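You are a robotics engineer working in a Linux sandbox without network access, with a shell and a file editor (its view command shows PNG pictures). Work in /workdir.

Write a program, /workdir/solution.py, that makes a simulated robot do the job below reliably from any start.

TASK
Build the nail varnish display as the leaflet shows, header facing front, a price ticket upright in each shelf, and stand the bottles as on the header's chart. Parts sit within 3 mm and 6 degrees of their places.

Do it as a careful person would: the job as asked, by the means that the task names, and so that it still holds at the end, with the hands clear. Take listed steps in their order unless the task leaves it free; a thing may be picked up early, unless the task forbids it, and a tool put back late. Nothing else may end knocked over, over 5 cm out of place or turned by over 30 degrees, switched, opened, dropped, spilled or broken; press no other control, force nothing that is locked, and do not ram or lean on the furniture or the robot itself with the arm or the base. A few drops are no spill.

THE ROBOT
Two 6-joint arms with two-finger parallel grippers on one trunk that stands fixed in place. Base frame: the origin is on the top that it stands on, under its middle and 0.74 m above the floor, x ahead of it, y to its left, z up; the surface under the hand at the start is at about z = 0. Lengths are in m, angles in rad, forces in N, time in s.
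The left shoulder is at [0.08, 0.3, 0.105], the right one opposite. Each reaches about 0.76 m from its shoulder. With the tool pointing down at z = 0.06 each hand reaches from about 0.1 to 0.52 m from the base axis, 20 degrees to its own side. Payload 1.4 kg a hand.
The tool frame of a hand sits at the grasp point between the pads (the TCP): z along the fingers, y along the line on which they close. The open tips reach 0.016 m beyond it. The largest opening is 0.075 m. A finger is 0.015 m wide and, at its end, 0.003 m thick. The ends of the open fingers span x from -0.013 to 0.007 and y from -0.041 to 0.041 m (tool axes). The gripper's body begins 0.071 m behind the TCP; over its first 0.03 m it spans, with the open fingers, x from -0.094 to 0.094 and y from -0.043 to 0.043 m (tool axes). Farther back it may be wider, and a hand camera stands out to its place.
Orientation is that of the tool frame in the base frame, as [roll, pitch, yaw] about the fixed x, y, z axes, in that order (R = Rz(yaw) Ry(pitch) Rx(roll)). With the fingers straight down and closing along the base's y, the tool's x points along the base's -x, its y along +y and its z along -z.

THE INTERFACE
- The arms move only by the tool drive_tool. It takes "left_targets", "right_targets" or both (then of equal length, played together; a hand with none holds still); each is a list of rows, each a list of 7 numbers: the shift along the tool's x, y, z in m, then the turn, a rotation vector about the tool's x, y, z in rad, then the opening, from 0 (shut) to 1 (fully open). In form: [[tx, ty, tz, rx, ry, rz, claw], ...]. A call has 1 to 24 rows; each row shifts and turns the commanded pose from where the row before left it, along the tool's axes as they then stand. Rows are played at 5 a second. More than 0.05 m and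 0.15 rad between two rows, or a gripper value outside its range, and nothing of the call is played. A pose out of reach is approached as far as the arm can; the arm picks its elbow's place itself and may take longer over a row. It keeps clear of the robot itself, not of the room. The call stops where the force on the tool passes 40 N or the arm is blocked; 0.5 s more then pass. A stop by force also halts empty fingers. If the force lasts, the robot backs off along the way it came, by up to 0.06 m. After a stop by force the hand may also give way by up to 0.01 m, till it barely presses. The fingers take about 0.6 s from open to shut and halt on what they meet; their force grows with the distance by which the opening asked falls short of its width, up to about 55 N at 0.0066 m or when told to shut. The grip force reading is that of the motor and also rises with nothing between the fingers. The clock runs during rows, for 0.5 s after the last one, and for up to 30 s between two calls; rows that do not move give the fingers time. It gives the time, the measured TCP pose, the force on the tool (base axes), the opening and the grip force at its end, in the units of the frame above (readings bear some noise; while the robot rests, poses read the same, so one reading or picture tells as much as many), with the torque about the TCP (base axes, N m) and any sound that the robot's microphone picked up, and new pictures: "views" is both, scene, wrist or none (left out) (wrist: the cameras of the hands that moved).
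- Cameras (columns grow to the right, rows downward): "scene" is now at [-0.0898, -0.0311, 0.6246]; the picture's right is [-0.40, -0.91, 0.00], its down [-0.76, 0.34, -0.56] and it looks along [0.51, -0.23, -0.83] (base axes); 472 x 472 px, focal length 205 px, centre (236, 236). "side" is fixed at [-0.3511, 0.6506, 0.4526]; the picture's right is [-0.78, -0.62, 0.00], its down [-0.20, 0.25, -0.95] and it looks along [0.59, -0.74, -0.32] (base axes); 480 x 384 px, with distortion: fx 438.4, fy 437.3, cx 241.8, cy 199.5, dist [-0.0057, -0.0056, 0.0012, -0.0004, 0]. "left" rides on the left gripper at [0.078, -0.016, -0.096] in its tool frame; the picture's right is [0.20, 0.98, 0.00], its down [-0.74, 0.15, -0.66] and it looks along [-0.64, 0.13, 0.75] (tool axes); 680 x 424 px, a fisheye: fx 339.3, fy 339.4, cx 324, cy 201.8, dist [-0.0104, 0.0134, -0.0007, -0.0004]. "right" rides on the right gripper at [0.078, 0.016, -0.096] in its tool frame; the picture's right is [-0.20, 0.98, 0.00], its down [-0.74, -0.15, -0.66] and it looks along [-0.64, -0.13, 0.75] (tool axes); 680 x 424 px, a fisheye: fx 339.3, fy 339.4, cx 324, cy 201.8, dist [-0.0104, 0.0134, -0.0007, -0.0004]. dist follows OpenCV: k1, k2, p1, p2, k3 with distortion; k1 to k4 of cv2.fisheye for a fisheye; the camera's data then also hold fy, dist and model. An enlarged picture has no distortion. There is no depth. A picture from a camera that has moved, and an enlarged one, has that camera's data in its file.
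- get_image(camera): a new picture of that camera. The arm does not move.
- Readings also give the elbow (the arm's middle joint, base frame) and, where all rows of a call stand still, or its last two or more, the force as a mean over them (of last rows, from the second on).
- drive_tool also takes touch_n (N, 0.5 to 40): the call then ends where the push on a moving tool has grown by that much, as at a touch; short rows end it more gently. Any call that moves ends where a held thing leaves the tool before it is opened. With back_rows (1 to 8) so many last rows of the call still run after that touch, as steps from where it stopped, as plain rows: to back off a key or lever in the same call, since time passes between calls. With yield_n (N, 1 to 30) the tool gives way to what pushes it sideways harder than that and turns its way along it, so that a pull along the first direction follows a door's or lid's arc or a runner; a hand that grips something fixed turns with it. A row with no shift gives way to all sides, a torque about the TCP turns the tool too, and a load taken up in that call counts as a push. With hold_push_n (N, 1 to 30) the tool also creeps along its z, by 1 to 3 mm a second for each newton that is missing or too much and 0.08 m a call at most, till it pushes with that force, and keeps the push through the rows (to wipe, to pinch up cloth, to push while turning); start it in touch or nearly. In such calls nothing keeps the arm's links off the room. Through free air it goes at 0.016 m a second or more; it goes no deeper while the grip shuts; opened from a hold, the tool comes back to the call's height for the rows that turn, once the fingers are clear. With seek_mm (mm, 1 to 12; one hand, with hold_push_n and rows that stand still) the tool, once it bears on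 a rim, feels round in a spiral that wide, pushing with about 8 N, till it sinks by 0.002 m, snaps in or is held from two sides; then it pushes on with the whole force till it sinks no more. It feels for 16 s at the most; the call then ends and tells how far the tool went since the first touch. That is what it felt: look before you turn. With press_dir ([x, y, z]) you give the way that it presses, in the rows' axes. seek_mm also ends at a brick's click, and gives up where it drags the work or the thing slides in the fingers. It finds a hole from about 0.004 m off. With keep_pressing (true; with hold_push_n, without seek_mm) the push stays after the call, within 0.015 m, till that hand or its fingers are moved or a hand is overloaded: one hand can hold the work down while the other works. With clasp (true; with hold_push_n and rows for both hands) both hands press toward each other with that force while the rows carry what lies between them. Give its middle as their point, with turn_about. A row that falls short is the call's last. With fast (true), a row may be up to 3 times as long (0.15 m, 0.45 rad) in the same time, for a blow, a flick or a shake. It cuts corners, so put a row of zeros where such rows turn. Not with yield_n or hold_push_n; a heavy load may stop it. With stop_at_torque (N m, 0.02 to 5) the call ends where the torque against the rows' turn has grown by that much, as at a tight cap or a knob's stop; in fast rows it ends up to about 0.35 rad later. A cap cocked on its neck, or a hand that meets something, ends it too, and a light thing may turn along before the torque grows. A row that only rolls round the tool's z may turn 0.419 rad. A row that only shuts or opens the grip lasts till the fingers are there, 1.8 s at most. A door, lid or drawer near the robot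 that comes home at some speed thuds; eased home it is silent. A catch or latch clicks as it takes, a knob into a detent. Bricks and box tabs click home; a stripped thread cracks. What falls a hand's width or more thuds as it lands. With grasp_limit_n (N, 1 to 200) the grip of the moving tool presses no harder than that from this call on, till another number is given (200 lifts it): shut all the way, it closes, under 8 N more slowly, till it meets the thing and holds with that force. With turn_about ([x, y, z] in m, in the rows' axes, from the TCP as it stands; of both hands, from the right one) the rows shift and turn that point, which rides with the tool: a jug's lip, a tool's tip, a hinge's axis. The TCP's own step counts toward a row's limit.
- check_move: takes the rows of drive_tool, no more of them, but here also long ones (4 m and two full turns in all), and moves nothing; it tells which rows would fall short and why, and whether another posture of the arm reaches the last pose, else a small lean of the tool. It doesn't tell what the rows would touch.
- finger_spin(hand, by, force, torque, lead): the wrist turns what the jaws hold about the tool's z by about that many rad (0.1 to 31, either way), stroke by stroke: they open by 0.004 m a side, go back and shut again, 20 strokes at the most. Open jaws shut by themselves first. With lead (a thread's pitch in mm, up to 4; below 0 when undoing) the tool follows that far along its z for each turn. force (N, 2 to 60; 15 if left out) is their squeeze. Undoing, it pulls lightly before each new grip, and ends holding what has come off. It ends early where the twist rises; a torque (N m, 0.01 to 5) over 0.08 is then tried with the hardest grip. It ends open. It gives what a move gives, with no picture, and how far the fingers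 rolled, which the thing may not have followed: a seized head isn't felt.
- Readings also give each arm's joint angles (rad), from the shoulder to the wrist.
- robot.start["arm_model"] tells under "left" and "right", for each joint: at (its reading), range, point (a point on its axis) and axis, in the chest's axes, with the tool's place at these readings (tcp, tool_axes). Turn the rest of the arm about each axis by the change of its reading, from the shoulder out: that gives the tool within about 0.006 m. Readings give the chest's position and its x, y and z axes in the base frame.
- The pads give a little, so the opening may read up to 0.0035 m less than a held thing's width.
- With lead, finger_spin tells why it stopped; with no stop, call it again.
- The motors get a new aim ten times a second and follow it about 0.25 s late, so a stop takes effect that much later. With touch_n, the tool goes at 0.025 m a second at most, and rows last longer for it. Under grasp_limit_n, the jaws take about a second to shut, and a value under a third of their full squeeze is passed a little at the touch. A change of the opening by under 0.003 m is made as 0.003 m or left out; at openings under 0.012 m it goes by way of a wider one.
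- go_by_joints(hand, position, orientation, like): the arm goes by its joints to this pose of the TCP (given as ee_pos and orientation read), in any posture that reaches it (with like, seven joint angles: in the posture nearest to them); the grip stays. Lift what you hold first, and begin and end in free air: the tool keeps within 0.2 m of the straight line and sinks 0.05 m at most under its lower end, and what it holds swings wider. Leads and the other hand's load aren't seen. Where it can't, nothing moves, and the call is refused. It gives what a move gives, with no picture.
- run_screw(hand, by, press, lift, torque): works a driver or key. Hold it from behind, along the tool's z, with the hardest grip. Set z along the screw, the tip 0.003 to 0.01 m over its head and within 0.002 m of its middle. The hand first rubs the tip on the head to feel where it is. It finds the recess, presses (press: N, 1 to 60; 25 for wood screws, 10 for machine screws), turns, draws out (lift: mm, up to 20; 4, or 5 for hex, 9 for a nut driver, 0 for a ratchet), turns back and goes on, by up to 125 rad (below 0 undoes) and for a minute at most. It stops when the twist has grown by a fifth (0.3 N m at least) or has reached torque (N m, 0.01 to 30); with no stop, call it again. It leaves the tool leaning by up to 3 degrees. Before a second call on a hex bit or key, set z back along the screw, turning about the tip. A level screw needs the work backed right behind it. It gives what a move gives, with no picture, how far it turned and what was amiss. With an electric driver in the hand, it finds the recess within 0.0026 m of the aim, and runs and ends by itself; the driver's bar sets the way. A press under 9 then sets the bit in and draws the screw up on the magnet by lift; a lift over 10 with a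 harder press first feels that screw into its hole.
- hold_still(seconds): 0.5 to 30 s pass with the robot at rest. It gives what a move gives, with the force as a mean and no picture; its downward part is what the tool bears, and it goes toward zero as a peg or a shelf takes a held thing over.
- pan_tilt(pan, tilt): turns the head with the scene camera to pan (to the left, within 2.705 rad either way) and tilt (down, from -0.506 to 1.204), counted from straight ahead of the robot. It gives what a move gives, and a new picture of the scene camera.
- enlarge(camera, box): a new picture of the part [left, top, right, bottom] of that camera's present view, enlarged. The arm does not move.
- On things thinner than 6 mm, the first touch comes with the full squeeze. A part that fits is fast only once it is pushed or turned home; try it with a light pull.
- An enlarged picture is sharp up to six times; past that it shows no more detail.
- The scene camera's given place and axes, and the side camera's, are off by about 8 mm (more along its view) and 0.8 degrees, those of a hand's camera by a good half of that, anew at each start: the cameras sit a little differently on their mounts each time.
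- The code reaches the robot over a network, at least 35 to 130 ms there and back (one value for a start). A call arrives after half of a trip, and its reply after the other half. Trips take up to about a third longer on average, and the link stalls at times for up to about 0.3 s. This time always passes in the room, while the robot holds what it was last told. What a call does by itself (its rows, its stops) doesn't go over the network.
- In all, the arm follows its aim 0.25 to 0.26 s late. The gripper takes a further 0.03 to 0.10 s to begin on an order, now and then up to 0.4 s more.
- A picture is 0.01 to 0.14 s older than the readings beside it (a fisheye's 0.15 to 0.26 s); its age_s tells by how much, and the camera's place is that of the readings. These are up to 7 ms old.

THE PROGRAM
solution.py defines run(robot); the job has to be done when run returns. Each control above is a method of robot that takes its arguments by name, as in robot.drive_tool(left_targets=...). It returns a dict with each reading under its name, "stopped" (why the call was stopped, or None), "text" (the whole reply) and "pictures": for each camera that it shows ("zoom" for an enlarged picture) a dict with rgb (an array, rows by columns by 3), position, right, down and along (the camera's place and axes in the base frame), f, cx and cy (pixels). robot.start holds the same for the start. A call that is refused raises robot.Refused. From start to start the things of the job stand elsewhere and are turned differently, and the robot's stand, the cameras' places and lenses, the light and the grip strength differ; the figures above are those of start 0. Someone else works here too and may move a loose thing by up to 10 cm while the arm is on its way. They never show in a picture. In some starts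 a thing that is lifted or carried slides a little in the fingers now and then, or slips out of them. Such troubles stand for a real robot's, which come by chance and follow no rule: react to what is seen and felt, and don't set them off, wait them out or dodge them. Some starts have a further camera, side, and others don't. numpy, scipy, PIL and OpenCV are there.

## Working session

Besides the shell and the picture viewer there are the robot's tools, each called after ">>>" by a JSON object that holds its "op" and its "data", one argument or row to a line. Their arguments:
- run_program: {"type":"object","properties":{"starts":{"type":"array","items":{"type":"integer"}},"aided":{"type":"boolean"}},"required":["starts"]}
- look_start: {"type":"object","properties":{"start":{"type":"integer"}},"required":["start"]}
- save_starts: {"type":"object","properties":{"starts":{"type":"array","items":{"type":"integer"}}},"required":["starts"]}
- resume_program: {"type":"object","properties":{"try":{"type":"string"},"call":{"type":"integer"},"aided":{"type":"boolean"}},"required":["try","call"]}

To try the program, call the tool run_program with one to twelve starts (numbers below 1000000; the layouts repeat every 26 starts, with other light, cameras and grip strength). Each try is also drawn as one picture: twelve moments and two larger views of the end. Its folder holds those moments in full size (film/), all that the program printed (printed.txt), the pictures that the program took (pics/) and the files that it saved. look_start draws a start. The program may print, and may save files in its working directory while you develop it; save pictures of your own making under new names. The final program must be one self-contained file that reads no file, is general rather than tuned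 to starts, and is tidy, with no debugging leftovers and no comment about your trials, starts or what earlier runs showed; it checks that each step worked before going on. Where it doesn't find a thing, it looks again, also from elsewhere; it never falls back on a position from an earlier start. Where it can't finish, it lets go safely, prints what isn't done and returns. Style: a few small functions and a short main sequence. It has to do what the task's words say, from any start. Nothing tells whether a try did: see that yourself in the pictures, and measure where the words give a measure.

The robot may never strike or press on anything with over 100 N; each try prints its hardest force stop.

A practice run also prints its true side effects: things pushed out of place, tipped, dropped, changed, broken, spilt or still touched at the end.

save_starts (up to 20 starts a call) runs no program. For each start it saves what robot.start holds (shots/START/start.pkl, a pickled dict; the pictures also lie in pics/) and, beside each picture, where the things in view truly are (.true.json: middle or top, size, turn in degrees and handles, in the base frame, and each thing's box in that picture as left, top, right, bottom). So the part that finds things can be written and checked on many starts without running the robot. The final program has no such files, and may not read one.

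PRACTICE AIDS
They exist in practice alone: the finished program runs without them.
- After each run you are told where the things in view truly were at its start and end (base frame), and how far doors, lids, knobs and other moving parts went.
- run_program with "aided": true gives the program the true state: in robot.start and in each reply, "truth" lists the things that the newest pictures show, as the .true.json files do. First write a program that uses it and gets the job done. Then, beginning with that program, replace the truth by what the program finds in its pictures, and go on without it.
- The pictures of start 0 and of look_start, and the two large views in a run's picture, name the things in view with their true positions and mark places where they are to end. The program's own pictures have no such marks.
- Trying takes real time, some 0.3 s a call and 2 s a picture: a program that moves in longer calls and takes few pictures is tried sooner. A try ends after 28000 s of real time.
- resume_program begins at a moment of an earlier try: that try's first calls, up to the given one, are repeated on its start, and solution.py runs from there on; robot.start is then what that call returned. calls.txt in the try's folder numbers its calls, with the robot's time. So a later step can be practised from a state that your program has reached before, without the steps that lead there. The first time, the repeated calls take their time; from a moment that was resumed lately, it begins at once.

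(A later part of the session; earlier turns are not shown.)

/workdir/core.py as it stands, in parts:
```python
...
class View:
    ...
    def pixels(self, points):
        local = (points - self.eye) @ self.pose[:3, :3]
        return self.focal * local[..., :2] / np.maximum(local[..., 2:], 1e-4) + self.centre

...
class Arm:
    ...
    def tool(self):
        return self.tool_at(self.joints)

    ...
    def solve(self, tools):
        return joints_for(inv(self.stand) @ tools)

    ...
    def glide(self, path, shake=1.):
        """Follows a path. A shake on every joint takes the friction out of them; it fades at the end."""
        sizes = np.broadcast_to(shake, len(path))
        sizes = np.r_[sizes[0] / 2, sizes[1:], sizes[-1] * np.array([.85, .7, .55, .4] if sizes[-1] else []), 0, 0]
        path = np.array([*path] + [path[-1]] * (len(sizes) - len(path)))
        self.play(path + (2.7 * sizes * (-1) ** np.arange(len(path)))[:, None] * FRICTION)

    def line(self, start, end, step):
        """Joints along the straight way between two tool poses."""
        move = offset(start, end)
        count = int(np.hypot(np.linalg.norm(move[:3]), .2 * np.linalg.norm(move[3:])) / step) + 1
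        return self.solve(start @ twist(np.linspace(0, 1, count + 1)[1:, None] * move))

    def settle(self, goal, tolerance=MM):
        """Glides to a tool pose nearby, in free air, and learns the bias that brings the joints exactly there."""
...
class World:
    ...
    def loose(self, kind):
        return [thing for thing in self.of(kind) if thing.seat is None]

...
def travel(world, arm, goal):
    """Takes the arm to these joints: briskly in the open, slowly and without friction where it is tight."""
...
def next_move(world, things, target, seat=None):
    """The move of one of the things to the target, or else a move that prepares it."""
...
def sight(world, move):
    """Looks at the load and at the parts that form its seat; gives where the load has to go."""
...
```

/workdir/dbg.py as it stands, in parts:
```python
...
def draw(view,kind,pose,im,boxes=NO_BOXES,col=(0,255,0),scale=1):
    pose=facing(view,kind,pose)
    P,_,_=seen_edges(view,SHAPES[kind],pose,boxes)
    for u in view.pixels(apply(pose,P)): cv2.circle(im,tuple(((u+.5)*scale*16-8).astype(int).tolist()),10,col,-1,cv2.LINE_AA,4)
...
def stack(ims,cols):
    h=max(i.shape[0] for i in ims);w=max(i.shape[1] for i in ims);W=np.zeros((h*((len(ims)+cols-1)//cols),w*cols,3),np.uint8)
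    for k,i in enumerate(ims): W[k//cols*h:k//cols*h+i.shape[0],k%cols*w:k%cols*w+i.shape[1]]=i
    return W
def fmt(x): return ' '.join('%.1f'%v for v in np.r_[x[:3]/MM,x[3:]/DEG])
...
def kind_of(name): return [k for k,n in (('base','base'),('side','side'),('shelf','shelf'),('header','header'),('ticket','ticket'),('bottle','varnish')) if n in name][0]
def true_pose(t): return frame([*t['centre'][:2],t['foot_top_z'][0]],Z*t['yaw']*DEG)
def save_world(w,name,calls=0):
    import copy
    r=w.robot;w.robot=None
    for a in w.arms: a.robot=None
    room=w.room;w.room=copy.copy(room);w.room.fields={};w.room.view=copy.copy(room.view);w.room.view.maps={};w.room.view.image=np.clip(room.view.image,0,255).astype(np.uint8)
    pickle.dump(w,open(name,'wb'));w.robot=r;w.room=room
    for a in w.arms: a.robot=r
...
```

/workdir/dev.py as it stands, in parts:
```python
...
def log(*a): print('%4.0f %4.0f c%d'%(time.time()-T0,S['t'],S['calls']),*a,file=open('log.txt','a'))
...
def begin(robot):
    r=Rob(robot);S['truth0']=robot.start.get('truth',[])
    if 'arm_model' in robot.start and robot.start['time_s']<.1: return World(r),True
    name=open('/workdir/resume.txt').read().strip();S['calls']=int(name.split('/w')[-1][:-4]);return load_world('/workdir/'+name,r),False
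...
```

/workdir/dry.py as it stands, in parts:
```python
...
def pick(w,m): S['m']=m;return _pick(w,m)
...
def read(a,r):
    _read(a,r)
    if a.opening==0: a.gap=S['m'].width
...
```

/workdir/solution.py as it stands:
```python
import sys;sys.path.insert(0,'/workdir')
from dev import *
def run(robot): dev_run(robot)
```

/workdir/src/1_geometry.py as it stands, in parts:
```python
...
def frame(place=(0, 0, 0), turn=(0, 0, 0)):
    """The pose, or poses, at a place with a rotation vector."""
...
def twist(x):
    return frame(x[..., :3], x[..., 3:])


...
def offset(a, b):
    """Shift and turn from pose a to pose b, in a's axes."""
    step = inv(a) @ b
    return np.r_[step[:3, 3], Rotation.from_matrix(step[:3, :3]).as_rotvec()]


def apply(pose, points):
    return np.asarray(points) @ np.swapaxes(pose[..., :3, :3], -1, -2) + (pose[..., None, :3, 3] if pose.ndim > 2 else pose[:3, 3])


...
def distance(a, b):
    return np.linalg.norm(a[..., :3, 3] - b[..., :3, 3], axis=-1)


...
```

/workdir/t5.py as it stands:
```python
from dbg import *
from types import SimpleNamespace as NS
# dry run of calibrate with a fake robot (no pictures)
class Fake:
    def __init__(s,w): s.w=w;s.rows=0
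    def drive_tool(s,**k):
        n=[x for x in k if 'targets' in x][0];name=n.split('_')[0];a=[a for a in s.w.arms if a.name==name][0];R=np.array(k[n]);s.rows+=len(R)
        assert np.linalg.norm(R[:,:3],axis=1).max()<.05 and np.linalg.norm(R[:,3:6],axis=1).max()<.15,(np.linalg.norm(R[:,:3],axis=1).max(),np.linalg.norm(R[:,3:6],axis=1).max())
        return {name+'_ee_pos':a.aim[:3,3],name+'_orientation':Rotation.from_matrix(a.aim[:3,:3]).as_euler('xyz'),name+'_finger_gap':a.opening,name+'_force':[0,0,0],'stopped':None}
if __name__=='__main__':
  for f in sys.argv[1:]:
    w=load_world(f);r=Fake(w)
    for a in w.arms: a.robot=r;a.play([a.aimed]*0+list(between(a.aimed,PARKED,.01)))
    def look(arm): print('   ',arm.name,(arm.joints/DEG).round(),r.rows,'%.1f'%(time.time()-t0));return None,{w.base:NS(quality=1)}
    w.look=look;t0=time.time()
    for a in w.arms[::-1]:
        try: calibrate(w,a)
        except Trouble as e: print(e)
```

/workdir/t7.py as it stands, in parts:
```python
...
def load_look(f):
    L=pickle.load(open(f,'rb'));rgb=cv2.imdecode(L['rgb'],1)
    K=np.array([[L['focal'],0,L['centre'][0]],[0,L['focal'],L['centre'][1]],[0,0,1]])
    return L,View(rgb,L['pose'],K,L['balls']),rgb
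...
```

```bash
cd /workdir && sed -n 20,200p runs/019_start19/log.txt | cut -c1-150; cat dbg.py t7.py
```

```text
 129  141 c56 look 020 right  
 135  145 c58 look 021 right ba:0.73/0.23 
 141  152 c60 look 022 right  
 145  156 c62 look 023 right ba:0.56/0.09 
 149  161 c64 look 024 right  
 155  166 c66 look 025 right  
 156  166 c66 err ba(-5,2) si(-5,-1) si(-5,-0) sh(-5,3) sh(-6,2) sh(-6,3) he(-7,1) ti(-4,0) ti(-5,-1) ti(-5,-1) bo(-6,4) bo(-6,2) bo(-4,1) bo(-6,1) bo
 156  166 c66 scene error -0.9 3.0 0.1 0.2 0.0 0.1
 157  166 c66 SITE (293 43 0 y-89)
 157  166 c66 CHECKPOINT
 157  166 c66 CHECKPOINT
 157  166 c66 MOVE side 0 right 0.6 (403 -164 6 y-97) -> (291 113 6 y-89) pad(0 22 56) w5 tilt 30
 164  176 c69 look 026 right si:0.74/0.81 
 175  189 c74 look 027 right si*:0.74/0.39 
 175  189 c74   gap 4.4 hold -0.7 2.2 -0.1 0.6 0.5 -0.6
 183  195 c76 look 028 right ba:0.75/0.31 si*:0.76/0.39 
 193  203 c80 look 029 right ba:0.74/0.27 si*:0.65/0.40 
 204  211 c82   lower True calls 2 1.1 1.1 0.1 0.4 -0.3 0.0
 205  211 c83 look 030 right ba:0.80/0.29 si*:0.70/0.25 
 210  217 c86 look 031 right ba:0.81/0.36 si0:0.45/0.67 
 210  217 c86   placed -0.1 -0.2 0.1 0.4 0.1 0.2
 210  217 c86 CHECKPOINT
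 210  217 c86 MOVE side 1 right 0.5 (410 -109 6 y-97) -> (294 -27 6 y-89) pad(0 22 56) w5 tilt 30
 215  223 c89 look 032 right si:0.73/0.81 
 225  235 c94 look 033 right si*:0.73/0.39 
 225  235 c94   gap 4.4 hold -0.5 1.6 -2.4 0.3 0.4 -0.5
 232  240 c96 look 034 right ba:0.70/0.22 si*:0.76/0.39 
 242  249 c100 look 035 right ba:0.74/0.22 si*:0.76/0.39 
 277  282 c107   lower True calls 7 -0.0 -0.3 1.2 0.3 -0.1 0.3
 279  282 c108 look 036 right ba:0.72/0.23 si*:0.72/0.24 
 284  288 c111 look 037 right ba:0.77/0.28 si1:0.73/0.72 
 284  288 c111   placed 0.6 -0.3 -0.1 0.3 0.2 0.4
 284  288 c111 CHECKPOINT
 284  288 c111 MOVE shelf 0 left 1.6 (236 276 -1 y-77) -> (237 43 30 y-89) pad(0 0 15) w43 tilt 20
 293  302 c116 look 038 left ba:0.72/0.24 sh:0.87/0.86 
 302  313 c121 look 039 left ba:0.73/0.07 sh*:0.78/0.78 si1:0.55/0.16 si0:0.52/0.36 
 302  313 c121   gap 42.4 hold 0.9 0.4 -0.3 0.0 -0.1 0.1
 310  319 c123 look 040 left ba:0.77/0.10 sh*:0.78/0.77 si1:0.56/0.34 si0:0.81/0.09 
 320  328 c127 look 041 left ba:0.77/0.13 sh*:0.77/0.78 si1:0.62/0.34 si0:0.80/0.08 
 329  336 c129   lower True calls 2 -0.3 0.1 0.0 0.3 -0.2 0.2
 331  336 c130 look 042 left ba:0.71/0.19 sh*:0.77/0.79 si1:0.46/0.33 si0:0.84/0.09 
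 335  341 c133 look 043 left ba:0.72/0.25 sh0:0.85/0.85 
 335  341 c133   placed 0.2 -0.9 0.5 0.2 0.1 -0.2
 335  341 c133 CHECKPOINT
 335  341 c133 MOVE shelf 1 left 1.3 (347 372 -0 y113) -> (283 43 58 y-89) pad(0 0 15) w43 tilt 20
 344  354 c137 look 044 left sh:0.88/0.86 
 356  370 c144 look 045 left sh*:0.76/0.76 
 356  370 c144   gap 42.2 hold 0.8 0.3 -1.4 -0.1 -0.0 -0.2
 370  384 c148 look 046 left ba:0.71/0.09 sh*:0.76/0.78 si1:0.64/0.12 si0:0.80/0.10 
 378  392 c152 look 047 left ba:0.70/0.09 sh*:0.76/0.76 si1:0.67/0.12 si0:0.82/0.09 
 393  406 c155   lower True calls 3 0.0 0.1 0.9 0.4 -0.3 -0.1
 394  406 c156 look 048 left ba:0.69/0.09 sh*:0.79/0.78 si1:0.60/0.12 si0:0.83/0.10 
 399  411 c159 look 049 left ba:0.71/0.10 sh1:0.86/0.85 
 399  411 c159   placed -0.0 -0.0 1.1 0.2 0.0 -0.1
 399  411 c159 CHECKPOINT
 399  411 c159 MOVE shelf 2 right 3.0 (559 70 -0 y-175) -> (329 44 86 y-89) pad(40 0 15) w43 tilt 40
 409  426 c164 look 050 right sh:0.81/1.00 
 422  444 c171 look 051 right sh*:0.72/0.93 
 422  444 c171   gap 42.2 hold -5.6 1.3 -2.9 0.3 -0.2 -1.6
 432  452 c174 look 052 right sh*:0.74/0.93 si1:0.69/0.42 si0:0.51/0.13 
 442  462 c177   settle 3 2.8 -0.8 2.2 -0.4 0.4 0.4
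 443  462 c178 look 053 right sh*:0.74/0.92 si1:0.67/0.44 si0:0.46/0.11 
 464  479 c182   lower True calls 4 0.5 0.3 0.4 0.5 0.2 0.0
 465  479 c183 look 054 right sh*:0.76/0.92 si1:0.64/0.30 si0:0.57/0.18 
 470  484 c186 look 055 right sh2:0.78/1.00 
 470  484 c186   placed 2.0 0.5 0.4 0.0 0.1 0.6
 470  484 c186 CHECKPOINT
 470  484 c186 MOVE header 0 left 2.1 (529 229 5 y-67) -> (363 45 90 y-89) pad(-68 0 75) w3 tilt 45
 480  499 c192 look 056 left ba:0.47/0.27 he:0.73/0.34 
 495  518 c199 look 057 left ba:0.48/0.25 he*:0.68/0.34 si1:0.63/0.29 
 495  518 c199   gap 2.1 hold -0.5 0.4 -0.1 0.2 0.2 -0.3
 501  522 c201 look 058 left he*:0.79/0.31 si0:0.61/0.12 
 512  531 c204   settle 3 -1.6 0.7 -1.8 -0.3 -0.1 0.2
 514  531 c205 look 059 left ba:0.52/0.06 he*:0.77/0.31 si1:0.47/0.17 si0:0.64/0.11 
 534  547 c209   lower True calls 4 1.3 -1.2 1.6 0.3 -0.3 -0.1
 536  547 c210 look 060 left he*:0.79/0.24 si0:0.70/0.13 
 542  552 c213 look 061 left he0:0.56/0.91 
 542  552 c213   placed 0.3 -0.9 0.2 0.0 0.2 0.2
 542  552 c213 CHECKPOINT
 543  552 c213 MOVE ticket 0 right 2.4 (371 -302 6 y-82) -> (313 44 92 y-89) pad(0 0 26) w2 tilt 15
 552  567 c218 look 062 right ti:0.82/0.82 bo:0.70/1.00 
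 568  584 c225 look 063 right ti*:0.82/0.47 
 568  584 c225   gap 1.1 hold -4.1 0.2 1.9 0.0 1.7 -0.2
 582  596 c228 look 064 right ti*:0.80/0.47 sh2:0.85/0.61 
 593  604 c232 look 065 right ti*:0.82/0.45 sh2:0.81/0.62 
 618  620 c235   lower False calls 3 -0.8 1.8 9.1 0.8 1.0 0.5
 623  622 c237 look 066 right ti*:0.81/0.47 sh2:0.82/0.63 
 632  631 c241 look 067 right ti*:0.83/0.45 sh2:0.81/0.63 
 653  647 c244   lower False calls 3 0.2 -0.9 9.2 0.5 0.8 0.4
 656  650 c246 look 068 right ti*:0.85/0.47 sh2:0.79/0.68 
 662  655 c249 look 069 right ti*:0.82/0.45 sh2:0.81/0.63 
 682  671 c252   lower False calls 3 0.1 -1.6 9.0 0.5 0.6 0.6
 686  674 c254 look 070 right ti*:0.82/0.51 sh2:0.80/0.68 
 694  682 c258 look 071 right ti*:0.83/0.45 sh2:0.82/0.63 
 716  698 c261   lower False calls 3 -0.0 -0.7 8.8 0.5 0.8 0.3
 721  700 c263 look 072 right ti*:0.82/0.46 sh2:0.79/0.69 
 731  709 c267 look 073 right ti*:0.86/0.45 sh2:0.81/0.63 
 754  725 c270   lower False calls 3 0.2 -0.1 8.4 0.7 0.6 0.2
 757  727 c271 TROUBLE in place the ticket does not go in
 758  727 c272 look 074 right ti*:0.82/0.48 sh2:0.80/0.68 
 758  727 c272   gap 1.1 hold -5.0 -0.8 0.6 -0.4 1.7 -0.3
 762  730 c274 look 075 right ti*:0.82/0.48 sh2:0.81/0.63 
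 772  738 c278 look 076 right ti*:0.81/0.45 sh2:0.83/0.62 
 794  754 c281   lower False calls 3 0.8 -1.6 8.5 0.5 0.8 0.5
 799  757 c283 look 077 right ti*:0.87/0.46 sh2:0.80/0.67 
 805  763 c286 look 078 right ti*:0.81/0.46 sh2:0.80/0.63 
 830  778 c289   lower False calls 3 0.5 -1.7 8.8 0.6 0.8 0.3
 835  781 c291 look 079 right ti*:0.80/0.45 sh2:0.84/0.63 
 844  790 c295 look 080 right ti*:0.82/0.46 sh2:0.81/0.62 
 867  805 c298   lower False calls 3 1.1 -0.6 8.5 0.6 0.7 0.4
 872  808 c300 look 081 right ti*:0.80/0.45 sh2:0.82/0.68 
 876  811 c302 look 082 right ti*:0.82/0.46 sh2:0.81/0.63 
 904  827 c305   lower False calls 3 -0.4 0.3 8.9 0.7 0.8 0.3
 909  830 c307 look 083 right ti*:0.82/0.47 sh2:0.81/0.63 
 919  838 c310   settle 3 -0.0 0.1 2.8 -0.2 0.4 -0.0
 920  838 c311 look 084 right ti*:0.81/0.46 sh2:0.79/0.63 
 947  853 c314   lower False calls 3 0.2 -1.2 8.4 0.6 0.8 0.4
 951  856 c315 TROUBLE in place the ticket does not go in
 953  856 c316 look 085 right ti*:0.82/0.48 sh2:0.82/0.64 
 953  856 c316   gap 1.1 hold -4.8 -1.0 0.1 -0.5 1.0 -0.4
 968  868 c319 look 086 right ti*:0.85/0.44 
 975  873 c322 look 087 right ti*:0.87/0.48 
 997  889 c325   lower False calls 3 3.1 2.5 9.6 1.1 -0.2 0.5
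1002  892 c327 look 088 right ti*:0.86/0.45 
1012  900 c331 look 089 right ti*:0.88/0.44 
1030  914 c334   lower True calls 3 -0.3 -0.0 -0.1 0.3 -0.1 0.1
1032  914 c335 look 090 right ti*:0.90/0.33 
1036  918 c338 look 091 right ti:0.79/0.80 
1036  918 c338   placed 0.9 -0.1 -0.4 0.5 0.2 -0.0
1037  918 c338 MOVE ticket 0 right 1.9 (420 -295 6 y98) -> (313 44 92 y-89) pad(0 0 26) w2 tilt 15
1041  924 c341 look 092 right ti:0.83/0.81 
1049  938 c346 TROUBLE in pick the fingers missed the ticket
1050  938 c346 MOVE ticket 0 right 2.0 (371 -301 6 y98) -> (313 44 92 y-89) pad(0 0 26) w2 tilt 15
1054  943 c349 look 093 right ti:0.81/0.82 bo:0.69/1.00 
1066  957 c355 look 094 right ti*:0.89/0.52 
1066  957 c355   gap 1.1 hold -1.0 0.1 -0.2 -0.2 1.5 -0.3
1080  969 c358 look 095 right ti*:0.82/0.52 sh2:0.82/0.61 
1088  974 c361 look 096 right ti*:0.83/0.52 sh2:0.82/0.62 
1119  990 c364   lower False calls 3 0.7 -0.5 8.1 0.6 0.7 0.2
1125  993 c366 look 097 right ti*:0.80/0.52 sh2:0.80/0.68 
1135 1001 c370 look 098 right ti*:0.80/0.52 sh2:0.81/0.68 
1164 1017 c373   lower True calls 3 0.5 0.8 -0.1 -0.3 -0.5 0.5
1165 1017 c374 look 099 right ti*:0.83/0.25 sh2:0.80/0.57 
1171 1022 c377 look 100 right ti0:0.39/0.67 
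1171 1022 c377   placed 0.2 0.9 -0.3 -0.2 -0.4 0.7
1171 1022 c377 CHECKPOINT
1172 1022 c377 MOVE ticket 1 right 1.5 (469 -288 6 y98) -> (267 43 64 y-89) pad(0 0 26) w2 tilt 15
1180 1035 c381 look 101 right ti:0.80/0.80 
1189 1049 c386 TROUBLE in pick the fingers missed the ticket
1190 1049 c386 MOVE ticket 1 right 1.8 (470 -290 6 y97) -> (267 43 64 y-89) pad(0 0 26) w2 tilt 15
1193 1053 c389 look 102 right ti:0.78/0.82 
1206 1068 c395 look 103 right ti*:0.80/0.48 
1206 1068 c395   gap 1.1 hold 4.4 0.2 1.6 0.1 -1.7 -0.3
1221 1079 c398 look 104 right ti*:0.75/0.48 sh1:0.85/0.57 
1228 1085 c401 look 105 right ti*:0.81/0.48 sh1:0.83/0.63 
1256 1100 c404   lower False calls 3 -2.4 0.8 8.5 0.3 1.1 0.5
1262 1103 c406 look 106 right ti*:0.80/0.49 sh1:0.86/0.63 
1269 1109 c409 look 107 right ti*:0.79/0.47 sh1:0.86/0.64 
1303 1128 c413   lower True calls 4 -0.5 -0.9 -1.1 0.2 0.1 0.0
1304 1128 c414 look 108 right ti*:0.76/0.26 sh1:0.84/0.57 
1310 1133 c417 look 109 right ti1:0.50/0.66 
1310 1133 c417   placed -1.0 0.6 -1.2 -0.3 0.5 179.4
1310 1133 c417 CHECKPOINT
1310 1133 c417 MOVE ticket 2 right 1.7 (421 -295 6 y98) -> (221 42 36 y-89) pad(0 0 26) w2 tilt 0
1319 1145 c421 look 110 right ti:0.83/0.96 
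1328 1156 c426 look 111 right ti*:0.84/0.55 
1328 1156 c426   gap 0.9 hold -1.9 -0.1 -1.2 0.0 -0.7 -0.4
1343 1167 c429 look 112 right ba:0.66/0.22 ti*:0.63/0.55 sh0:0.87/0.51 
1354 1176 c432   settle 3 0.8 -0.0 4.5 -0.1 0.5 0.0
1355 1176 c433 look 113 right ba:0.64/0.23 ti*:0.63/0.56 sh0:0.83/0.59 
1407 1206 c439   lower False calls 6 0.8 2.0 8.8 0.8 1.2 0.2
1412 1208 c441 look 114 right ba:0.63/0.23 ti*:0.70/0.57 sh0:0.77/0.71 
1422 1217 c445 look 115 right ba:0.64/0.23 ti*:0.66/0.56 sh0:0.84/0.64 
1448 1233 c448   lower False calls 3 -0.3 0.2 9.4 0.6 0.9 0.7
1453 1236 c450 look 116 right ba:0.65/0.23 ti*:0.66/0.54 sh0:0.82/0.61 
1460 1241 c453 look 117 right ba:0.65/0.23 ti*:0.69/0.56 sh0:0.84/0.61 
1485 1257 c456   lower False calls 3 0.9 -0.5 9.3 0.3 0.6 0.4
1489 1260 c458 look 118 right ba:0.66/0.24 ti*:0.54/0.56 sh0:0.84/0.62 
1493 1263 c460 look 119 right ba:0.66/0.23 ti*:0.69/0.54 sh0:0.84/0.58 
1519 1278 c463   lower False calls 3 0.4 0.4 9.8 0.5 0.9 0.3
1524 1281 c465 look 120 right ba:0.66/0.23 ti*:0.67/0.55 sh0:0.80/0.61 
import pickle,time,glob,sys,os
from core import *
import core
np.set_printoptions(precision=3,suppress=True,linewidth=200)
def draw(view,kind,pose,im,boxes=NO_BOXES,col=(0,255,0),scale=1):
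    pose=facing(view,kind,pose)
    P,_,_=seen_edges(view,SHAPES[kind],pose,boxes)
    for u in view.pixels(apply(pose,P)): cv2.circle(im,tuple(((u+.5)*scale*16-8).astype(int).tolist()),10,col,-1,cv2.LINE_AA,4)
def bgr(view): return np.clip(view.image,0,255).astype(np.uint8)[...,::-1].copy()
def stack(ims,cols):
    h=max(i.shape[0] for i in ims);w=max(i.shape[1] for i in ims);W=np.zeros((h*((len(ims)+cols-1)//cols),w*cols,3),np.uint8)
    for k,i in enumerate(ims): W[k//cols*h:k//cols*h+i.shape[0],k%cols*w:k%cols*w+i.shape[1]]=i
    return W
def fmt(x): return ' '.join('%.1f'%v for v in np.r_[x[:3]/MM,x[3:]/DEG])
def pp(T): return '(%.0f %.0f %.0f y%.0f)'%(*T[:3,3]/MM,yaw_of(T)/DEG)
def kind_of(name): return [k for k,n in (('base','base'),('side','side'),('shelf','shelf'),('header','header'),('ticket','ticket'),('bottle','varnish')) if n in name][0]
def true_pose(t): return frame([*t['centre'][:2],t['foot_top_z'][0]],Z*t['yaw']*DEG)
def save_world(w,name,calls=0):
    import copy
    r=w.robot;w.robot=None
    for a in w.arms: a.robot=None
    room=w.room;w.room=copy.copy(room);w.room.fields={};w.room.view=copy.copy(room.view);w.room.view.maps={};w.room.view.image=np.clip(room.view.image,0,255).astype(np.uint8)
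    pickle.dump(w,open(name,'wb'));w.robot=r;w.room=room
    for a in w.arms: a.robot=r
def load_world(name,robot=None):
    w=pickle.load(open(name,'rb'));w.robot=robot;w.room.view.image=w.room.view.image.astype(np.float32)
    for k,a in enumerate(w.arms): a.robot=robot;a.errors=w.errors[24*k:24*k+24]
    w.map_room();return w
from dbg import *
def load_look(f):
    L=pickle.load(open(f,'rb'));rgb=cv2.imdecode(L['rgb'],1)
    K=np.array([[L['focal'],0,L['centre'][0]],[0,L['focal'],L['centre'][1]],[0,0,1]])
    return L,View(rgb,L['pose'],K,L['balls']),rgb
def show(f,box=None,scale=2,kinds=None):
    L,v,rgb=load_look(f);im=cv2.resize(rgb[...,::-1].copy(),None,fx=scale,fy=scale,interpolation=cv2.INTER_CUBIC)
    for (k,P,q,seat,load),b in zip(L['fits'],L['boxes']):
        if kinds is None or k in kinds: draw(v,k,P,im,b,(0,255,0) if q>GOOD_FIT else (0,0,255),scale)
    return im if box is None else im[box[1]*scale:box[3]*scale,box[0]*scale:box[2]*scale]
if __name__=='__main__':
    R='runs/016_start19/looks/'
    cv2.imwrite('pics/a.png',stack([show(R+'054.pkl',(240,0,680,420),2),show(R+'060.pkl',(240,0,680,420),2)],2))
```

```bash
cd /workdir && cat > t13.py <<'E'
from t7 import *
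R=sys.argv[1];ims=[]
for n in sys.argv[2:]:
    L,v,rgb=load_look(R+'/looks/%s.pkl'%n)
    P=[f[1] for f in L['fits'] if f[4]] or [L['fits'][-1][1]]
    c=v.pixels(apply(P[0],[0,0,0.0])).astype(int)
    box=(max(0,c[0]-130),max(0,c[1]-130),c[0]+130,c[1]+130)
    a=cv2.resize(rgb[...,::-1].copy(),None,fx=2.5,fy=2.5,interpolation=cv2.INTER_CUBIC)
    im=a.copy()
    for (k,Q,q,seat,load),b in zip(L['fits'],L['boxes']): draw(v,k,Q,im,b,(0,255,0) if q>GOOD_FIT else (0,0,255),2.5)
    s=(slice(int(box[1]*2.5),int(box[3]*2.5)),slice(int(box[0]*2.5),int(box[2]*2.5)))
    ims.append(im[s])
cv2.imwrite('pics/a.png',stack(ims,min(3,len(ims))))
E
python3 t13.py runs/019_start19 065 067 098 099 113 115; grep -n "look" runs/019_start19/log.txt | tail -3
```

```text
273:2180 1793 c636 look 164 right ti*:0.83/0.54 
274:2187 1798 c639 look 165 right ti*:0.83/0.54 
277:2226 1831 c647 look 166 right ti*:0.83/0.52 
```

View /workdir/pics/a.png

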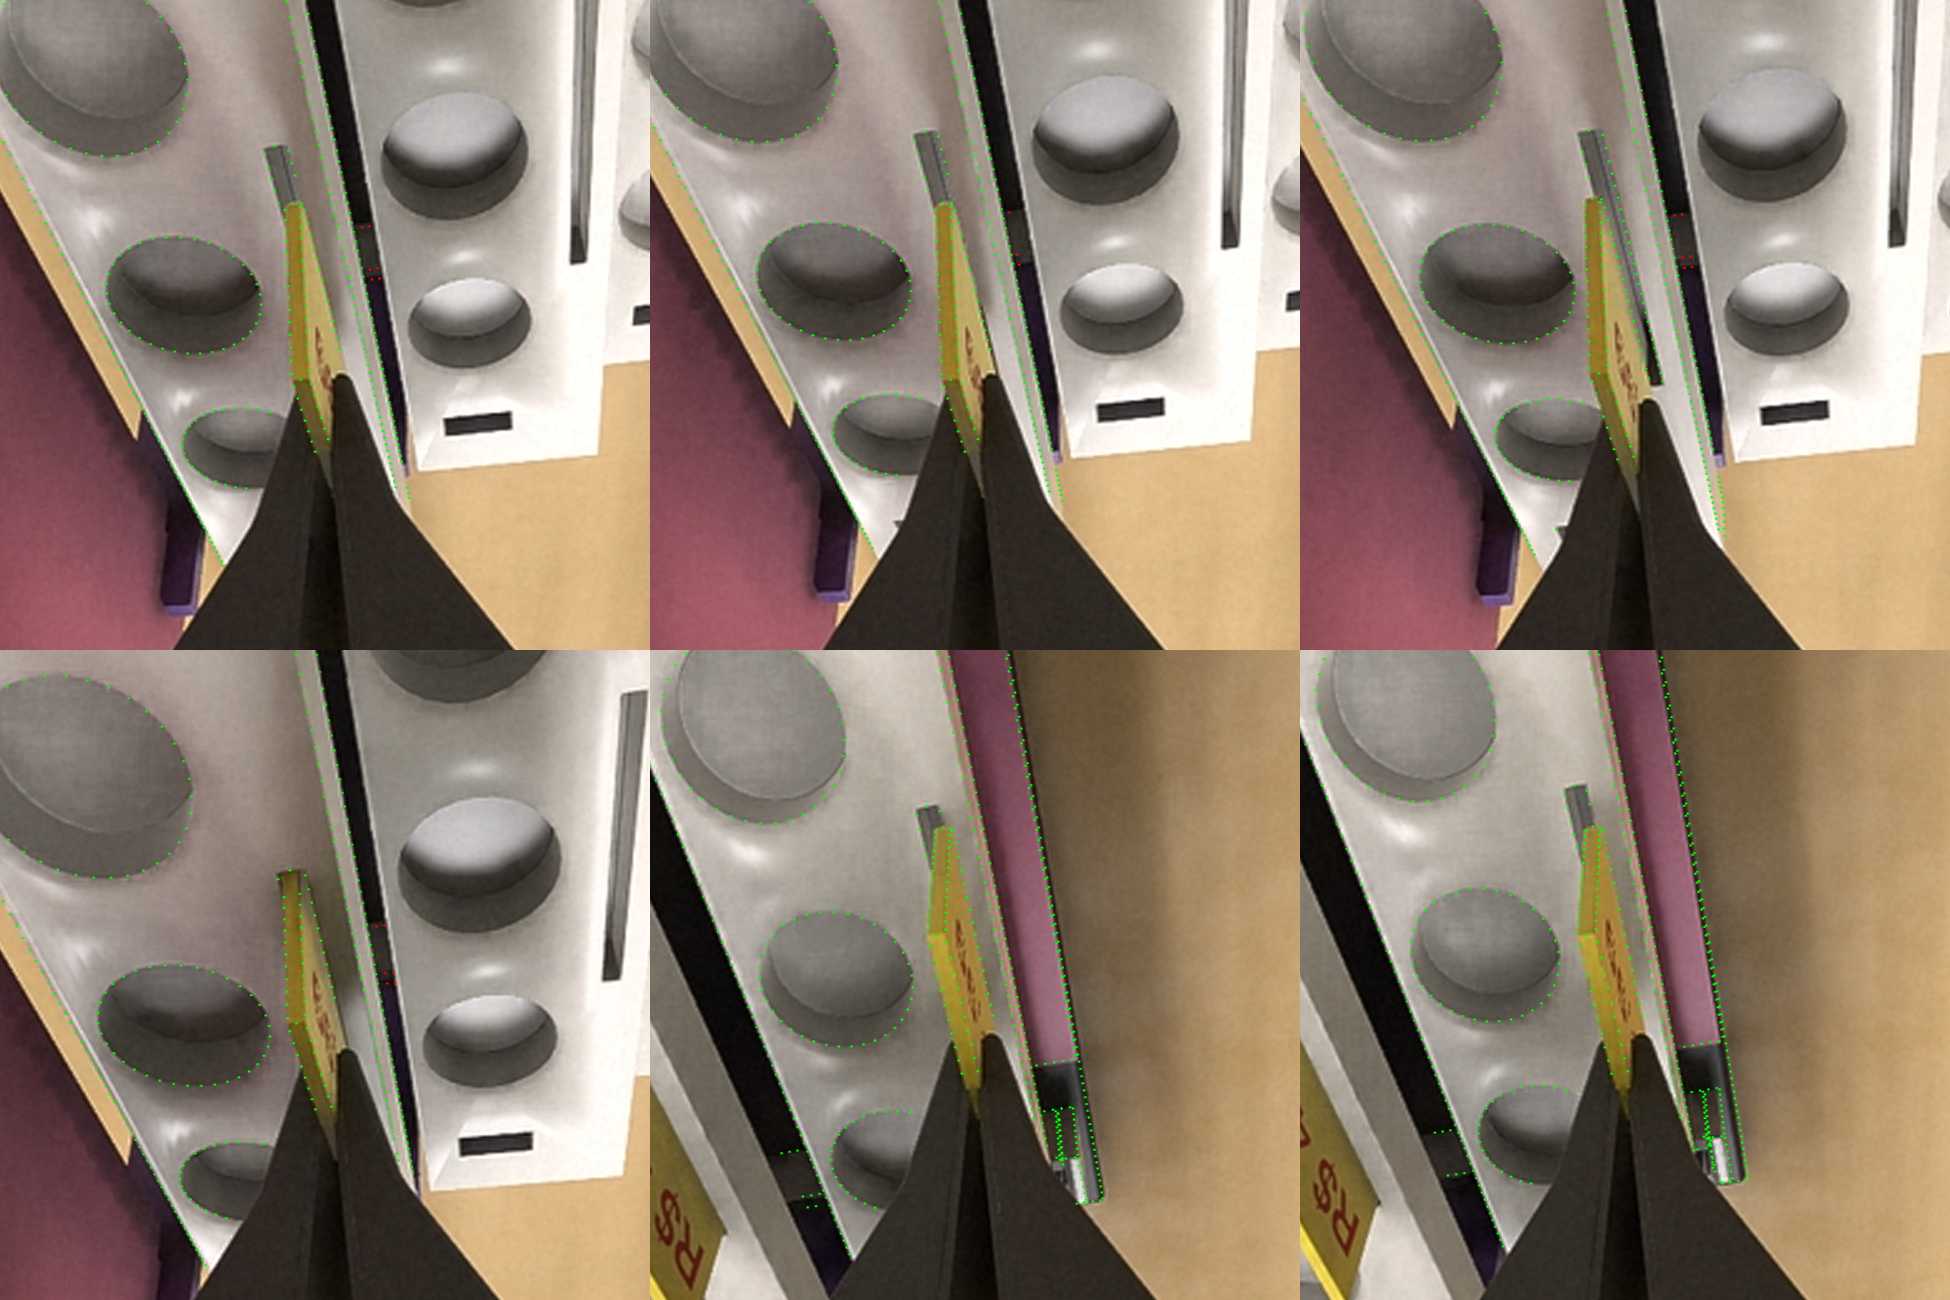

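```bash
cd /workdir && cat > t14.py <<'E'
from t7 import *
R=sys.argv[1]
for n in range(int(sys.argv[2]),int(sys.argv[3])):
    try: L,v,rgb=load_look(R+'/looks/%03d.pkl'%n)
    except FileNotFoundError: continue
    ld=[f for f in L['fits'] if f[4]];sh=[f for f in L['fits'] if f[0]=='shelf' and not f[4]]
    if not ld or not sh: continue
    T=L['truth'];tk=min((t for t in T if kind_of(t['name'])==ld[0][0]),key=lambda t:distance(true_pose(t),ld[0][1]));ts=min((t for t in T if kind_of(t['name'])=='shelf'),key=lambda t:distance(true_pose(t),sh[0][1]))
    if n==int(sys.argv[2]): print(tk,ts)
    S=frame([0,-.0155,.006])
    a=inv(sh[0][1]@S)@ld[0][1]@frame([0,0,.01675]);b=inv(true_pose(ts)@S)@frame(tk['centre'],Z*tk['yaw']*DEG)
    print(n,'fit',fmt(offset(np.eye(4),a)),'| true',fmt(offset(np.eye(4),b)))
E
python3 t14.py runs/019_start19 64 135
```

```text
{'name': 'yellow price ticket', 'centre': [0.31, 0.043, 0.134], 'size': [0.05, 0.002, 0.033], 'yaw': 91.0, 'tilt': 4, 'foot_top_z': [0.117, 0.151]} {'name': 'white shelf bar', 'centre': [0.333, 0.041, 0.095], 'size': [0.172, 0.043, 0.016], 'yaw': -88.0, 'tilt': 0, 'foot_top_z': [0.087, 0.103]}
64 fit -4.3 -7.5 40.3 4.1 -0.0 -0.8 | true -2.8 -7.4 41.0 0.0 0.0 179.0
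65 fit 0.3 -4.1 36.7 4.3 -0.8 -0.0 | true 1.3 -3.6 37.0 0.0 0.0 180.0
66 fit 3.0 -3.7 42.2 4.5 0.3 0.5 | true 4.7 -3.6 43.0 0.0 0.0 180.0
67 fit -0.4 -4.1 38.7 4.5 -0.3 -0.1 | true 0.7 -4.5 39.0 0.0 0.0 180.0
68 fit -2.3 -3.5 39.7 4.7 0.4 0.4 | true -1.3 -3.5 40.0 -0.0 -0.0 -179.0
69 fit -0.2 -4.5 38.6 4.4 -0.6 0.2 | true 0.7 -3.5 39.0 0.0 0.0 180.0
70 fit -3.2 -3.5 40.0 4.6 0.6 0.2 | true -1.3 -3.5 41.0 0.0 0.0 180.0
71 fit -0.1 -4.2 38.8 4.5 -0.6 -0.4 | true 0.7 -4.5 40.0 0.0 0.0 180.0
72 fit -0.9 -3.8 42.5 4.5 0.5 0.5 | true 0.7 -3.5 43.0 0.0 0.0 180.0
73 fit 0.3 -3.5 38.4 4.6 -0.4 -0.3 | true 2.7 -3.5 39.0 0.0 0.0 180.0
74 fit -2.8 -3.2 38.6 4.5 0.6 0.3 | true -1.3 -3.5 39.0 0.0 0.0 180.0
75 fit -1.9 -4.7 37.8 4.5 -0.3 -0.4 | true -0.3 -4.5 39.0 0.0 0.0 180.0
76 fit -2.2 -5.0 37.0 4.3 -0.2 0.1 | true -0.4 -5.5 38.0 0.0 0.0 180.0
77 fit 1.1 -4.2 41.7 4.7 0.1 -0.3 | true 2.7 -4.5 43.0 0.0 0.0 180.0
78 fit -0.1 -4.5 37.9 4.3 -0.4 0.1 | true 1.7 -4.5 39.0 0.0 0.0 180.0
79 fit 0.0 -5.1 39.1 4.5 0.1 0.0 | true 1.6 -5.5 40.0 0.0 0.0 180.0
80 fit 0.0 -4.5 38.2 4.5 -0.7 0.0 | true 1.7 -4.5 39.0 0.0 0.0 180.0
81 fit -1.1 -2.4 40.1 4.7 0.3 0.2 | true 0.7 -2.5 42.0 0.0 0.0 180.0
82 fit 0.9 -4.4 39.0 4.6 -0.3 -0.1 | true 2.7 -4.5 40.0 0.0 0.0 180.0
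83 fit -1.0 -4.3 37.4 4.3 0.0 0.2 | true 0.7 -4.5 39.0 0.0 0.0 180.0
84 fit -0.6 -4.2 35.8 4.3 -0.7 -0.0 | true 1.7 -4.5 38.0 0.0 0.0 180.0
85 fit -1.5 -4.9 40.4 4.4 -0.2 0.3 | true 0.6 -5.5 42.0 0.0 0.0 180.0
94 fit 348.4 46.8 -54.1 2.0 -1.5 -173.5 | true 343.6 46.5 -55.0 0.0 0.0 7.0
95 fit -1.3 -7.3 39.7 4.3 -0.3 -0.2 | true 1.6 -7.5 42.0 0.0 0.0 180.0
96 fit 0.4 -4.8 38.4 4.4 -0.7 -0.0 | true 2.6 -5.5 40.0 0.0 0.0 180.0
97 fit 0.9 -2.2 39.9 4.6 0.2 -0.0 | true 3.7 -2.6 42.0 0.0 0.0 180.0
98 fit 0.9 -2.3 39.6 4.5 -0.1 -0.2 | true 2.7 -2.5 42.0 0.0 0.0 180.0
99 fit -1.6 -0.5 16.3 4.1 -0.8 0.9 | true -0.3 -0.5 18.0 -0.0 -0.0 -179.0
103 fit 338.1 190.8 -25.9 8.2 -1.4 6.4 | true 334.1 191.7 -29.0 0.0 0.0 6.0
104 fit -1.7 -7.0 39.0 -0.2 0.6 -179.8 | true -0.4 -6.5 39.0 0.0 0.0 180.0
105 fit 0.1 -3.7 38.2 -0.6 -0.8 180.0 | true 1.7 -3.5 39.0 0.0 0.0 180.0
106 fit 0.8 -2.0 39.1 -0.3 -0.8 180.0 | true 1.7 -1.5 40.0 0.0 0.0 180.0
107 fit -0.7 -2.6 38.4 0.5 1.1 -179.9 | true 0.7 -1.5 39.0 0.0 0.0 180.0
108 fit -2.2 -0.2 16.2 -0.1 1.0 -179.8 | true -1.3 -0.5 17.0 0.0 0.0 180.0
111 fit 341.7 188.6 4.0 8.3 -0.3 5.6 | true 337.1 190.6 2.0 0.0 0.0 6.0
112 fit -1.8 -7.3 39.3 0.5 -1.3 -179.6 | true -2.4 -6.5 40.0 0.0 0.0 180.0
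113 fit 0.9 -3.0 33.8 -0.8 -1.6 179.7 | true 0.7 -2.5 35.0 0.0 0.0 179.0
114 fit 0.1 2.8 43.8 2.7 1.9 179.5 | true 0.8 1.5 45.0 0.0 0.0 179.0
115 fit 0.7 -3.7 40.9 -0.0 -1.5 179.9 | true 1.7 -2.5 41.0 0.0 0.0 180.0
116 fit 0.5 -2.5 41.7 -0.4 0.9 -180.0 | true 1.7 -2.5 42.0 0.0 0.0 180.0
117 fit 0.7 -3.5 38.2 -0.4 -0.4 179.9 | true 1.7 -3.5 38.0 0.0 0.0 180.0
118 fit 0.4 -3.6 38.6 -0.2 0.5 -179.9 | true 0.7 -3.5 39.0 0.0 0.0 180.0
119 fit 0.0 -3.8 38.8 0.1 0.3 -179.9 | true -0.3 -3.5 39.0 0.0 0.0 180.0
120 fit -0.3 -1.7 38.2 0.1 -0.8 179.9 | true -0.3 -1.5 38.0 0.0 0.0 180.0
121 fit -0.4 -2.0 39.6 0.2 -0.4 179.9 | true -0.3 -2.5 39.0 0.0 0.0 180.0
122 fit 0.4 -2.7 37.5 0.3 0.4 -180.0 | true 0.7 -2.5 38.0 0.0 0.0 180.0
123 fit -2.1 -1.4 41.0 0.4 -0.5 180.0 | true -2.3 -1.5 41.0 0.0 0.0 180.0
124 fit 0.4 -3.2 39.6 0.4 0.2 -179.7 | true 0.7 -3.5 39.0 -0.0 -0.0 -179.0
125 fit -0.6 -3.0 40.1 -0.4 0.6 -179.9 | true -0.3 -2.5 40.0 -0.0 -0.0 -179.0
126 fit 0.1 -4.0 39.3 0.2 -0.4 180.0 | true -0.3 -3.5 39.0 -0.0 -0.0 -179.0
127 fit -0.1 -4.0 37.0 -0.1 0.4 -179.7 | true -0.3 -3.5 37.0 -0.0 -0.0 -179.0
128 fit -1.0 -3.7 38.5 -0.0 0.5 -180.0 | true -1.3 -3.5 38.0 0.0 0.0 180.0
129 fit -1.7 -2.6 39.0 0.6 -0.9 179.9 | true -2.3 -2.5 38.0 0.0 0.0 180.0
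130 fit 0.7 -4.0 38.6 -0.1 0.4 -180.0 | true 0.7 -3.5 38.0 -0.0 -0.0 -179.0
131 fit -0.5 -3.6 36.1 0.3 0.1 -179.9 | true -0.3 -2.5 35.0 -0.0 -0.0 -179.0
132 fit 0.2 -3.4 35.8 -0.7 -0.4 179.9 | true -0.3 -2.5 35.0 -0.0 -0.0 -179.0
133 fit -1.3 -1.6 42.0 0.9 -0.8 179.9 | true -1.3 -1.5 41.0 -0.0 -0.0 -179.0
```

```bash
cd /workdir && ls runs/019_start19/*.pkl | xargs -n1 basename | tr '\n' ' ' && echo runs/019_start19/w417.pkl > resume.txt && cat > exp1.py <<'E'
from dev import *
def poly(arm,poses,steps):
    path=[]
    for a,b,s in zip(poses,poses[1:],steps): path+=[*arm.line(a,b,s*MM)]
    return path
def attempt(w,move,name,err):
    arm,thing,g=move.arm,move.thing,GRASPS['ticket']
    target=core.sight(w,move);hov=lambda: target@frame((0,0,g.hover))@move.last_turn@inv(arm.hold)
    arm.settle(hov(),1.5*MM)
    true=target=core.sight(w,move);target=target@twist(err);reach=move.last_turn@inv(arm.hold)
    def at(x,y,z,pitch=0,yaw=0): return target@frame(np.array([x,y,z])*MM,Z*yaw*DEG)@frame(X*.0226*np.sign(pitch),Y*pitch*DEG)@frame(-X*.0226*np.sign(pitch))@reach
    def now(): return fmt(offset(true,arm.tool@inv(reach)))
    t0=S['t'];out=[]
    if name=='level':
        arm.glide(poly(arm,[arm.tool,at(0,-2.5,13),at(0,-2.5,6),at(0,7,6),at(0,0,6),at(0,0,3)],[2.5,1.5,.8,1.5,1.5]))
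    if name=='tilt':
        arm.glide(poly(arm,[arm.tool,at(-2,-2.5,13,5),at(-2,-2.5,6,5),at(-2,7,6,5)],[3,1.5,.8]));out.append(now())
        arm.glide(poly(arm,[at(-2,7,6,5),at(0,0,6,5),at(1,0,5,0),at(0,0,3)],[1.5,2,1.5]))
    if name=='tilt0':
        arm.glide(poly(arm,[arm.tool,at(-2,-2.5,13,5),at(-2,-2.5,6,5),at(-2,7,6,5),at(0,0,6,5),at(1,0,5,0),at(0,0,3)],[3,1.5,.8,1.5,2,1.5]),.6)
    if name=='zig':
        arm.glide(poly(arm,[arm.tool,at(0,0,13),at(0,0,6),at(2,7,6),at(-2,-7,6),at(0,0,6),at(0,0,3)],[2.5,1.5,1,1,1.5,1.5]))
    h=offset(true,arm.tool@inv(reach))[2]
    log('EXP',name,'OK ' if h<6.5*MM else 'BAD','err',fmt(err),'|',*out,'|',now(),'t %.0f'%(S['t']-t0))
    arm.glide([*arm.line(arm.tool,at(0,0,14),2.5*MM),arm.solve(hov())])
def run(robot):
    w,_=begin(robot)
    move=core.next_move(w,w.loose('ticket'),w.seat('ticket',2),2);arm=move.arm
    core.pick(w,move);g=GRASPS['ticket']
    travel(w,arm,arm.solve(move.target@frame((0,0,g.hover))@move.last_turn@inv(arm.hold)))
    r=np.random.default_rng(1)
    for k in range(6):
        err=r.uniform(-1,1,6)*[2*MM,1.2*MM,1*MM,0,0,1*DEG]
        for name in ('level','tilt','tilt0','zig'): attempt(w,move,name,err)
E
echo 'from exp1 import *' > solution.py; cat dry.py; head -c 300 solution.py; git -C /workdir status 2>&1 | head -1; grep -n "sys.path" *.py | head
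```

```text
w111.pkl w133.pkl w159.pkl w186.pkl w213.pkl w377.pkl w417.pkl w647.pkl w66.pkl w86.pkl """whole job offline with perfect senses"""
import off,dev
from dev import *
from types import SimpleNamespace as NS
def look(w,arm,things=None):
    return None,{t:NS(quality=1,seen=1) for t in w.things}
World.look=look;dev.save_world=lambda *a:0
_grip=Arm.grip;_pick=core.pick
def pick(w,m): S['m']=m;return _pick(w,m)
core.pick=pick
_read=Arm.read
def read(a,r):
    _read(a,r)
    if a.opening==0: a.gap=S['m'].width
Arm.read=read
World.bottle_seats=lambda w: dict(zip([n for n in range(9) if not w.seated('bottle',n)],w.loose('bottle')))
World.missing=lambda w: []
for s in map(int,sys.argv[1:]):
    w=off.offline(s);out=[];dev.log=lambda *a: out.append(' '.join(map(str,a)));t0=time.time()
    try:
        w.site=core.choose_site(w);t1=time.time();core.persist(w,core.set_up_base)
        for k,n in STEPS[:9+len(w.of('bottle'))]: core.persist(w,core.fill_seat,k,n)
        res='ok'
    except Trouble as e: res='FAIL %s'%e
    M=[l for l in out if l.startswith('MOVE')];open('pics/dry%d.txt'%s,'w').write('\n'.join(out))
    print(s,res,pp(w.site) if distance(w.site,off.offline(s).base.pose)>.001 else '','moves',len(M),'rows',w.robot.rows,'%.0f+%.0fs'%(t1-t0,time.time()-t1),[' '.join(l.split()[1:5]) for l in M if 'None' in l or float(l.split()[4])>3.5],[l[8:50] for l in out if 'TROUBLE' in l][:3],flush=True)
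from exp1 import *
bash: line 155: git: command not found
```

```bash
cd /workdir && cat off.py && cat >> dry.py <<'E'
E
python3 - <<'E'
s=open('/workdir/dry.py').read()
s=s.replace("for s in map(int,sys.argv[1:]):","""import dbg
_route=core.route;NF=[0]
def route(w,arm,goal):
    try: return _route(w,arm,goal)
    except Trouble:
        NF[0]+=1;w.dump=(arm.name,goal);dbg.save_world(w,'pics/rf%d_%d.pkl'%(s,NF[0]));raise
core.route=route
for s in map(int,sys.argv[1:]):""")
open('/workdir/dry.py','w').write(s)
E
OMP_NUM_THREADS=1 nohup python3 dry.py 22 8 14 > o1.txt 2>&1 &
```

```text
"""offline world from a saved start and its truth"""
from dbg import *
from lay import truth
from t5 import Fake
from types import SimpleNamespace as NS
def offline(s):
    st=pickle.load(open('/workdir/shots/%d/start.pkl'%s,'rb'))
    r=NS(start=st);w=World(r);pic=st['pictures']['scene'];T=truth(s);name='/workdir/surveys/%d.pkl'%s
    if os.path.exists(name):
        old=pickle.load(open(name,'rb'));view=old.room.view;view.image=view.image.astype(np.float32)
        P=[true_pose(t) for t in T];A=[];B=[]
        for t,p in zip(T,P):
            c=[o for o in old.of(kind_of(t['name'])) if distance(o.pose,p)<.022]
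            if c: A.append(p[:2,3]);B.append(c[0].pose[:2,3])
        M=cv2.estimateAffinePartial2D(np.array(A),np.array(B),method=cv2.LMEDS)[0]
        for p in P: p[:2,3]=M[:,:2]@p[:2,3]+M[:,2]
        items=[(kind_of(t['name']),p) for t,p in zip(T,P)]
        items+=[('bottle',o.pose) for o in old.of('bottle') if min(distance(o.pose,p) for p in P)>.02]
    else:
        r.get_image=lambda camera:dict(pictures=dict(scene=pic));r.enlarge=lambda camera,box:dict(pictures=dict(zoom=pic))
        view=table_mosaic(r,w.robot_balls());items=[(kind_of(t['name']),true_pose(t)) for t in T]
    w.room=Room(view)
    for k,p in items:
        th=Thing(k,p,view.eye);th.sighted(view,th.levelled);th.sure=True;w.things.append(th)
    w.robot=f=Fake(w)
    for a in w.arms: a.robot=f;a.calibrated=True;a.aim=a.reading=a.tool_at(PARKED)
    w.map_room();w.site=w.base.pose
    return w
def roomview(w,z=.02):
    v=w.room.view;im=bgr(v)
    for t in w.things: draw(v,t.kind,t.pose,im,w.boxes(t))
    g=grid(np.arange(0,.75,.005),np.arange(-.95,.65,.005),[z]);c=w.room.clearance(w.arms[1],g)
    for u in v.pixels(g[abs(c)<.002]*[1,1,0]).astype(int): cv2.circle(im,tuple(u.tolist()),2,(0,0,255),-1)
    return im
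```

>>> {"op": "resume_program", "data": {
  "try": "019_start19",
  "call": 417,
  "aided": true
}}

```text
start 19: the program crashed; ended at 1133 s after 0 calls; force stops 0; side effects: none; picture: runs/020_start19/film.png
truly, at the start (base frame, m): black display base middle [0.298, 0.041, 0.013], turned -89.0 degrees; purple stepped side middle [0.415, -0.108, 0.062], turned -97.0 degrees; purple stepped side middle [0.408, -0.164, 0.062], turned -97.0 degrees; white shelf bar middle [0.241, 0.273, 0.008], turned -78.0 degrees; white shelf bar middle [0.353, 0.37, 0.008], turned 113.0 degrees; white shelf bar middle [0.565, 0.067, 0.008], turned -175.0 degrees; pink header card middle [0.536, 0.228, 0.074], turned -67.0 degrees; yellow price ticket middle [0.375, -0.302, 0.023], turned -81.0 degrees; yellow price ticket middle [0.425, -0.294, 0.023], turned -81.0 degrees; yellow price ticket middle [0.474, -0.287, 0.023], turned -81.0 degrees; red nail varnish middle [0.173, -0.178, 0.033], turned -64.0 degrees; pink nail varnish middle [0.292, -0.228, 0.033], turned -80.0 degrees; orange nail varnish middle [0.164, -0.251, 0.033], turned -85.0 degrees; yellow nail varnish middle [0.285, -0.102, 0.033], turned -81.0 degrees; green nail varnish middle [0.168, -0.06, 0.033], turned -128.0 degrees; teal nail varnish middle [0.292, -0.283, 0.033], turned 45.0 degrees
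truly, at the end (base frame, m): black display base middle [0.298, 0.041, 0.013], turned -89.0 degrees; purple stepped side middle [0.299, -0.029, 0.063], turned -89.0 degrees; purple stepped side middle [0.296, 0.111, 0.063], turned -89.0 degrees; white shelf bar middle [0.241, 0.039, 0.039], turned -89.0 degrees; white shelf bar middle [0.287, 0.04, 0.067], turned -89.0 degrees; white shelf bar middle [0.333, 0.042, 0.095], turned -89.0 degrees; pink header card middle [0.367, 0.042, 0.159], turned -89.0 degrees; yellow price ticket middle [0.317, 0.04, 0.109], turned 91.0 degrees; yellow price ticket middle [0.421, -0.296, 0.022], turned -82.0 degrees; yellow price ticket middle [0.271, 0.041, 0.081], turned 91.0 degrees; red nail varnish middle [0.173, -0.178, 0.033], turned -64.0 degrees; pink nail varnish middle [0.292, -0.228, 0.033], turned -80.0 degrees; orange nail varnish middle [0.164, -0.251, 0.033], turned -85.0 degrees; yellow nail varnish middle [0.285, -0.102, 0.033], turned -81.0 degrees; green nail varnish middle [0.168, -0.06, 0.033], turned -128.0 degrees; teal nail varnish middle [0.292, -0.283, 0.033], turned 45.0 degrees
Traceback (most recent call last):
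  File "solution.py", line 1, in <module>
    from exp1 import *
ModuleNotFoundError: No module named 'exp1'
```

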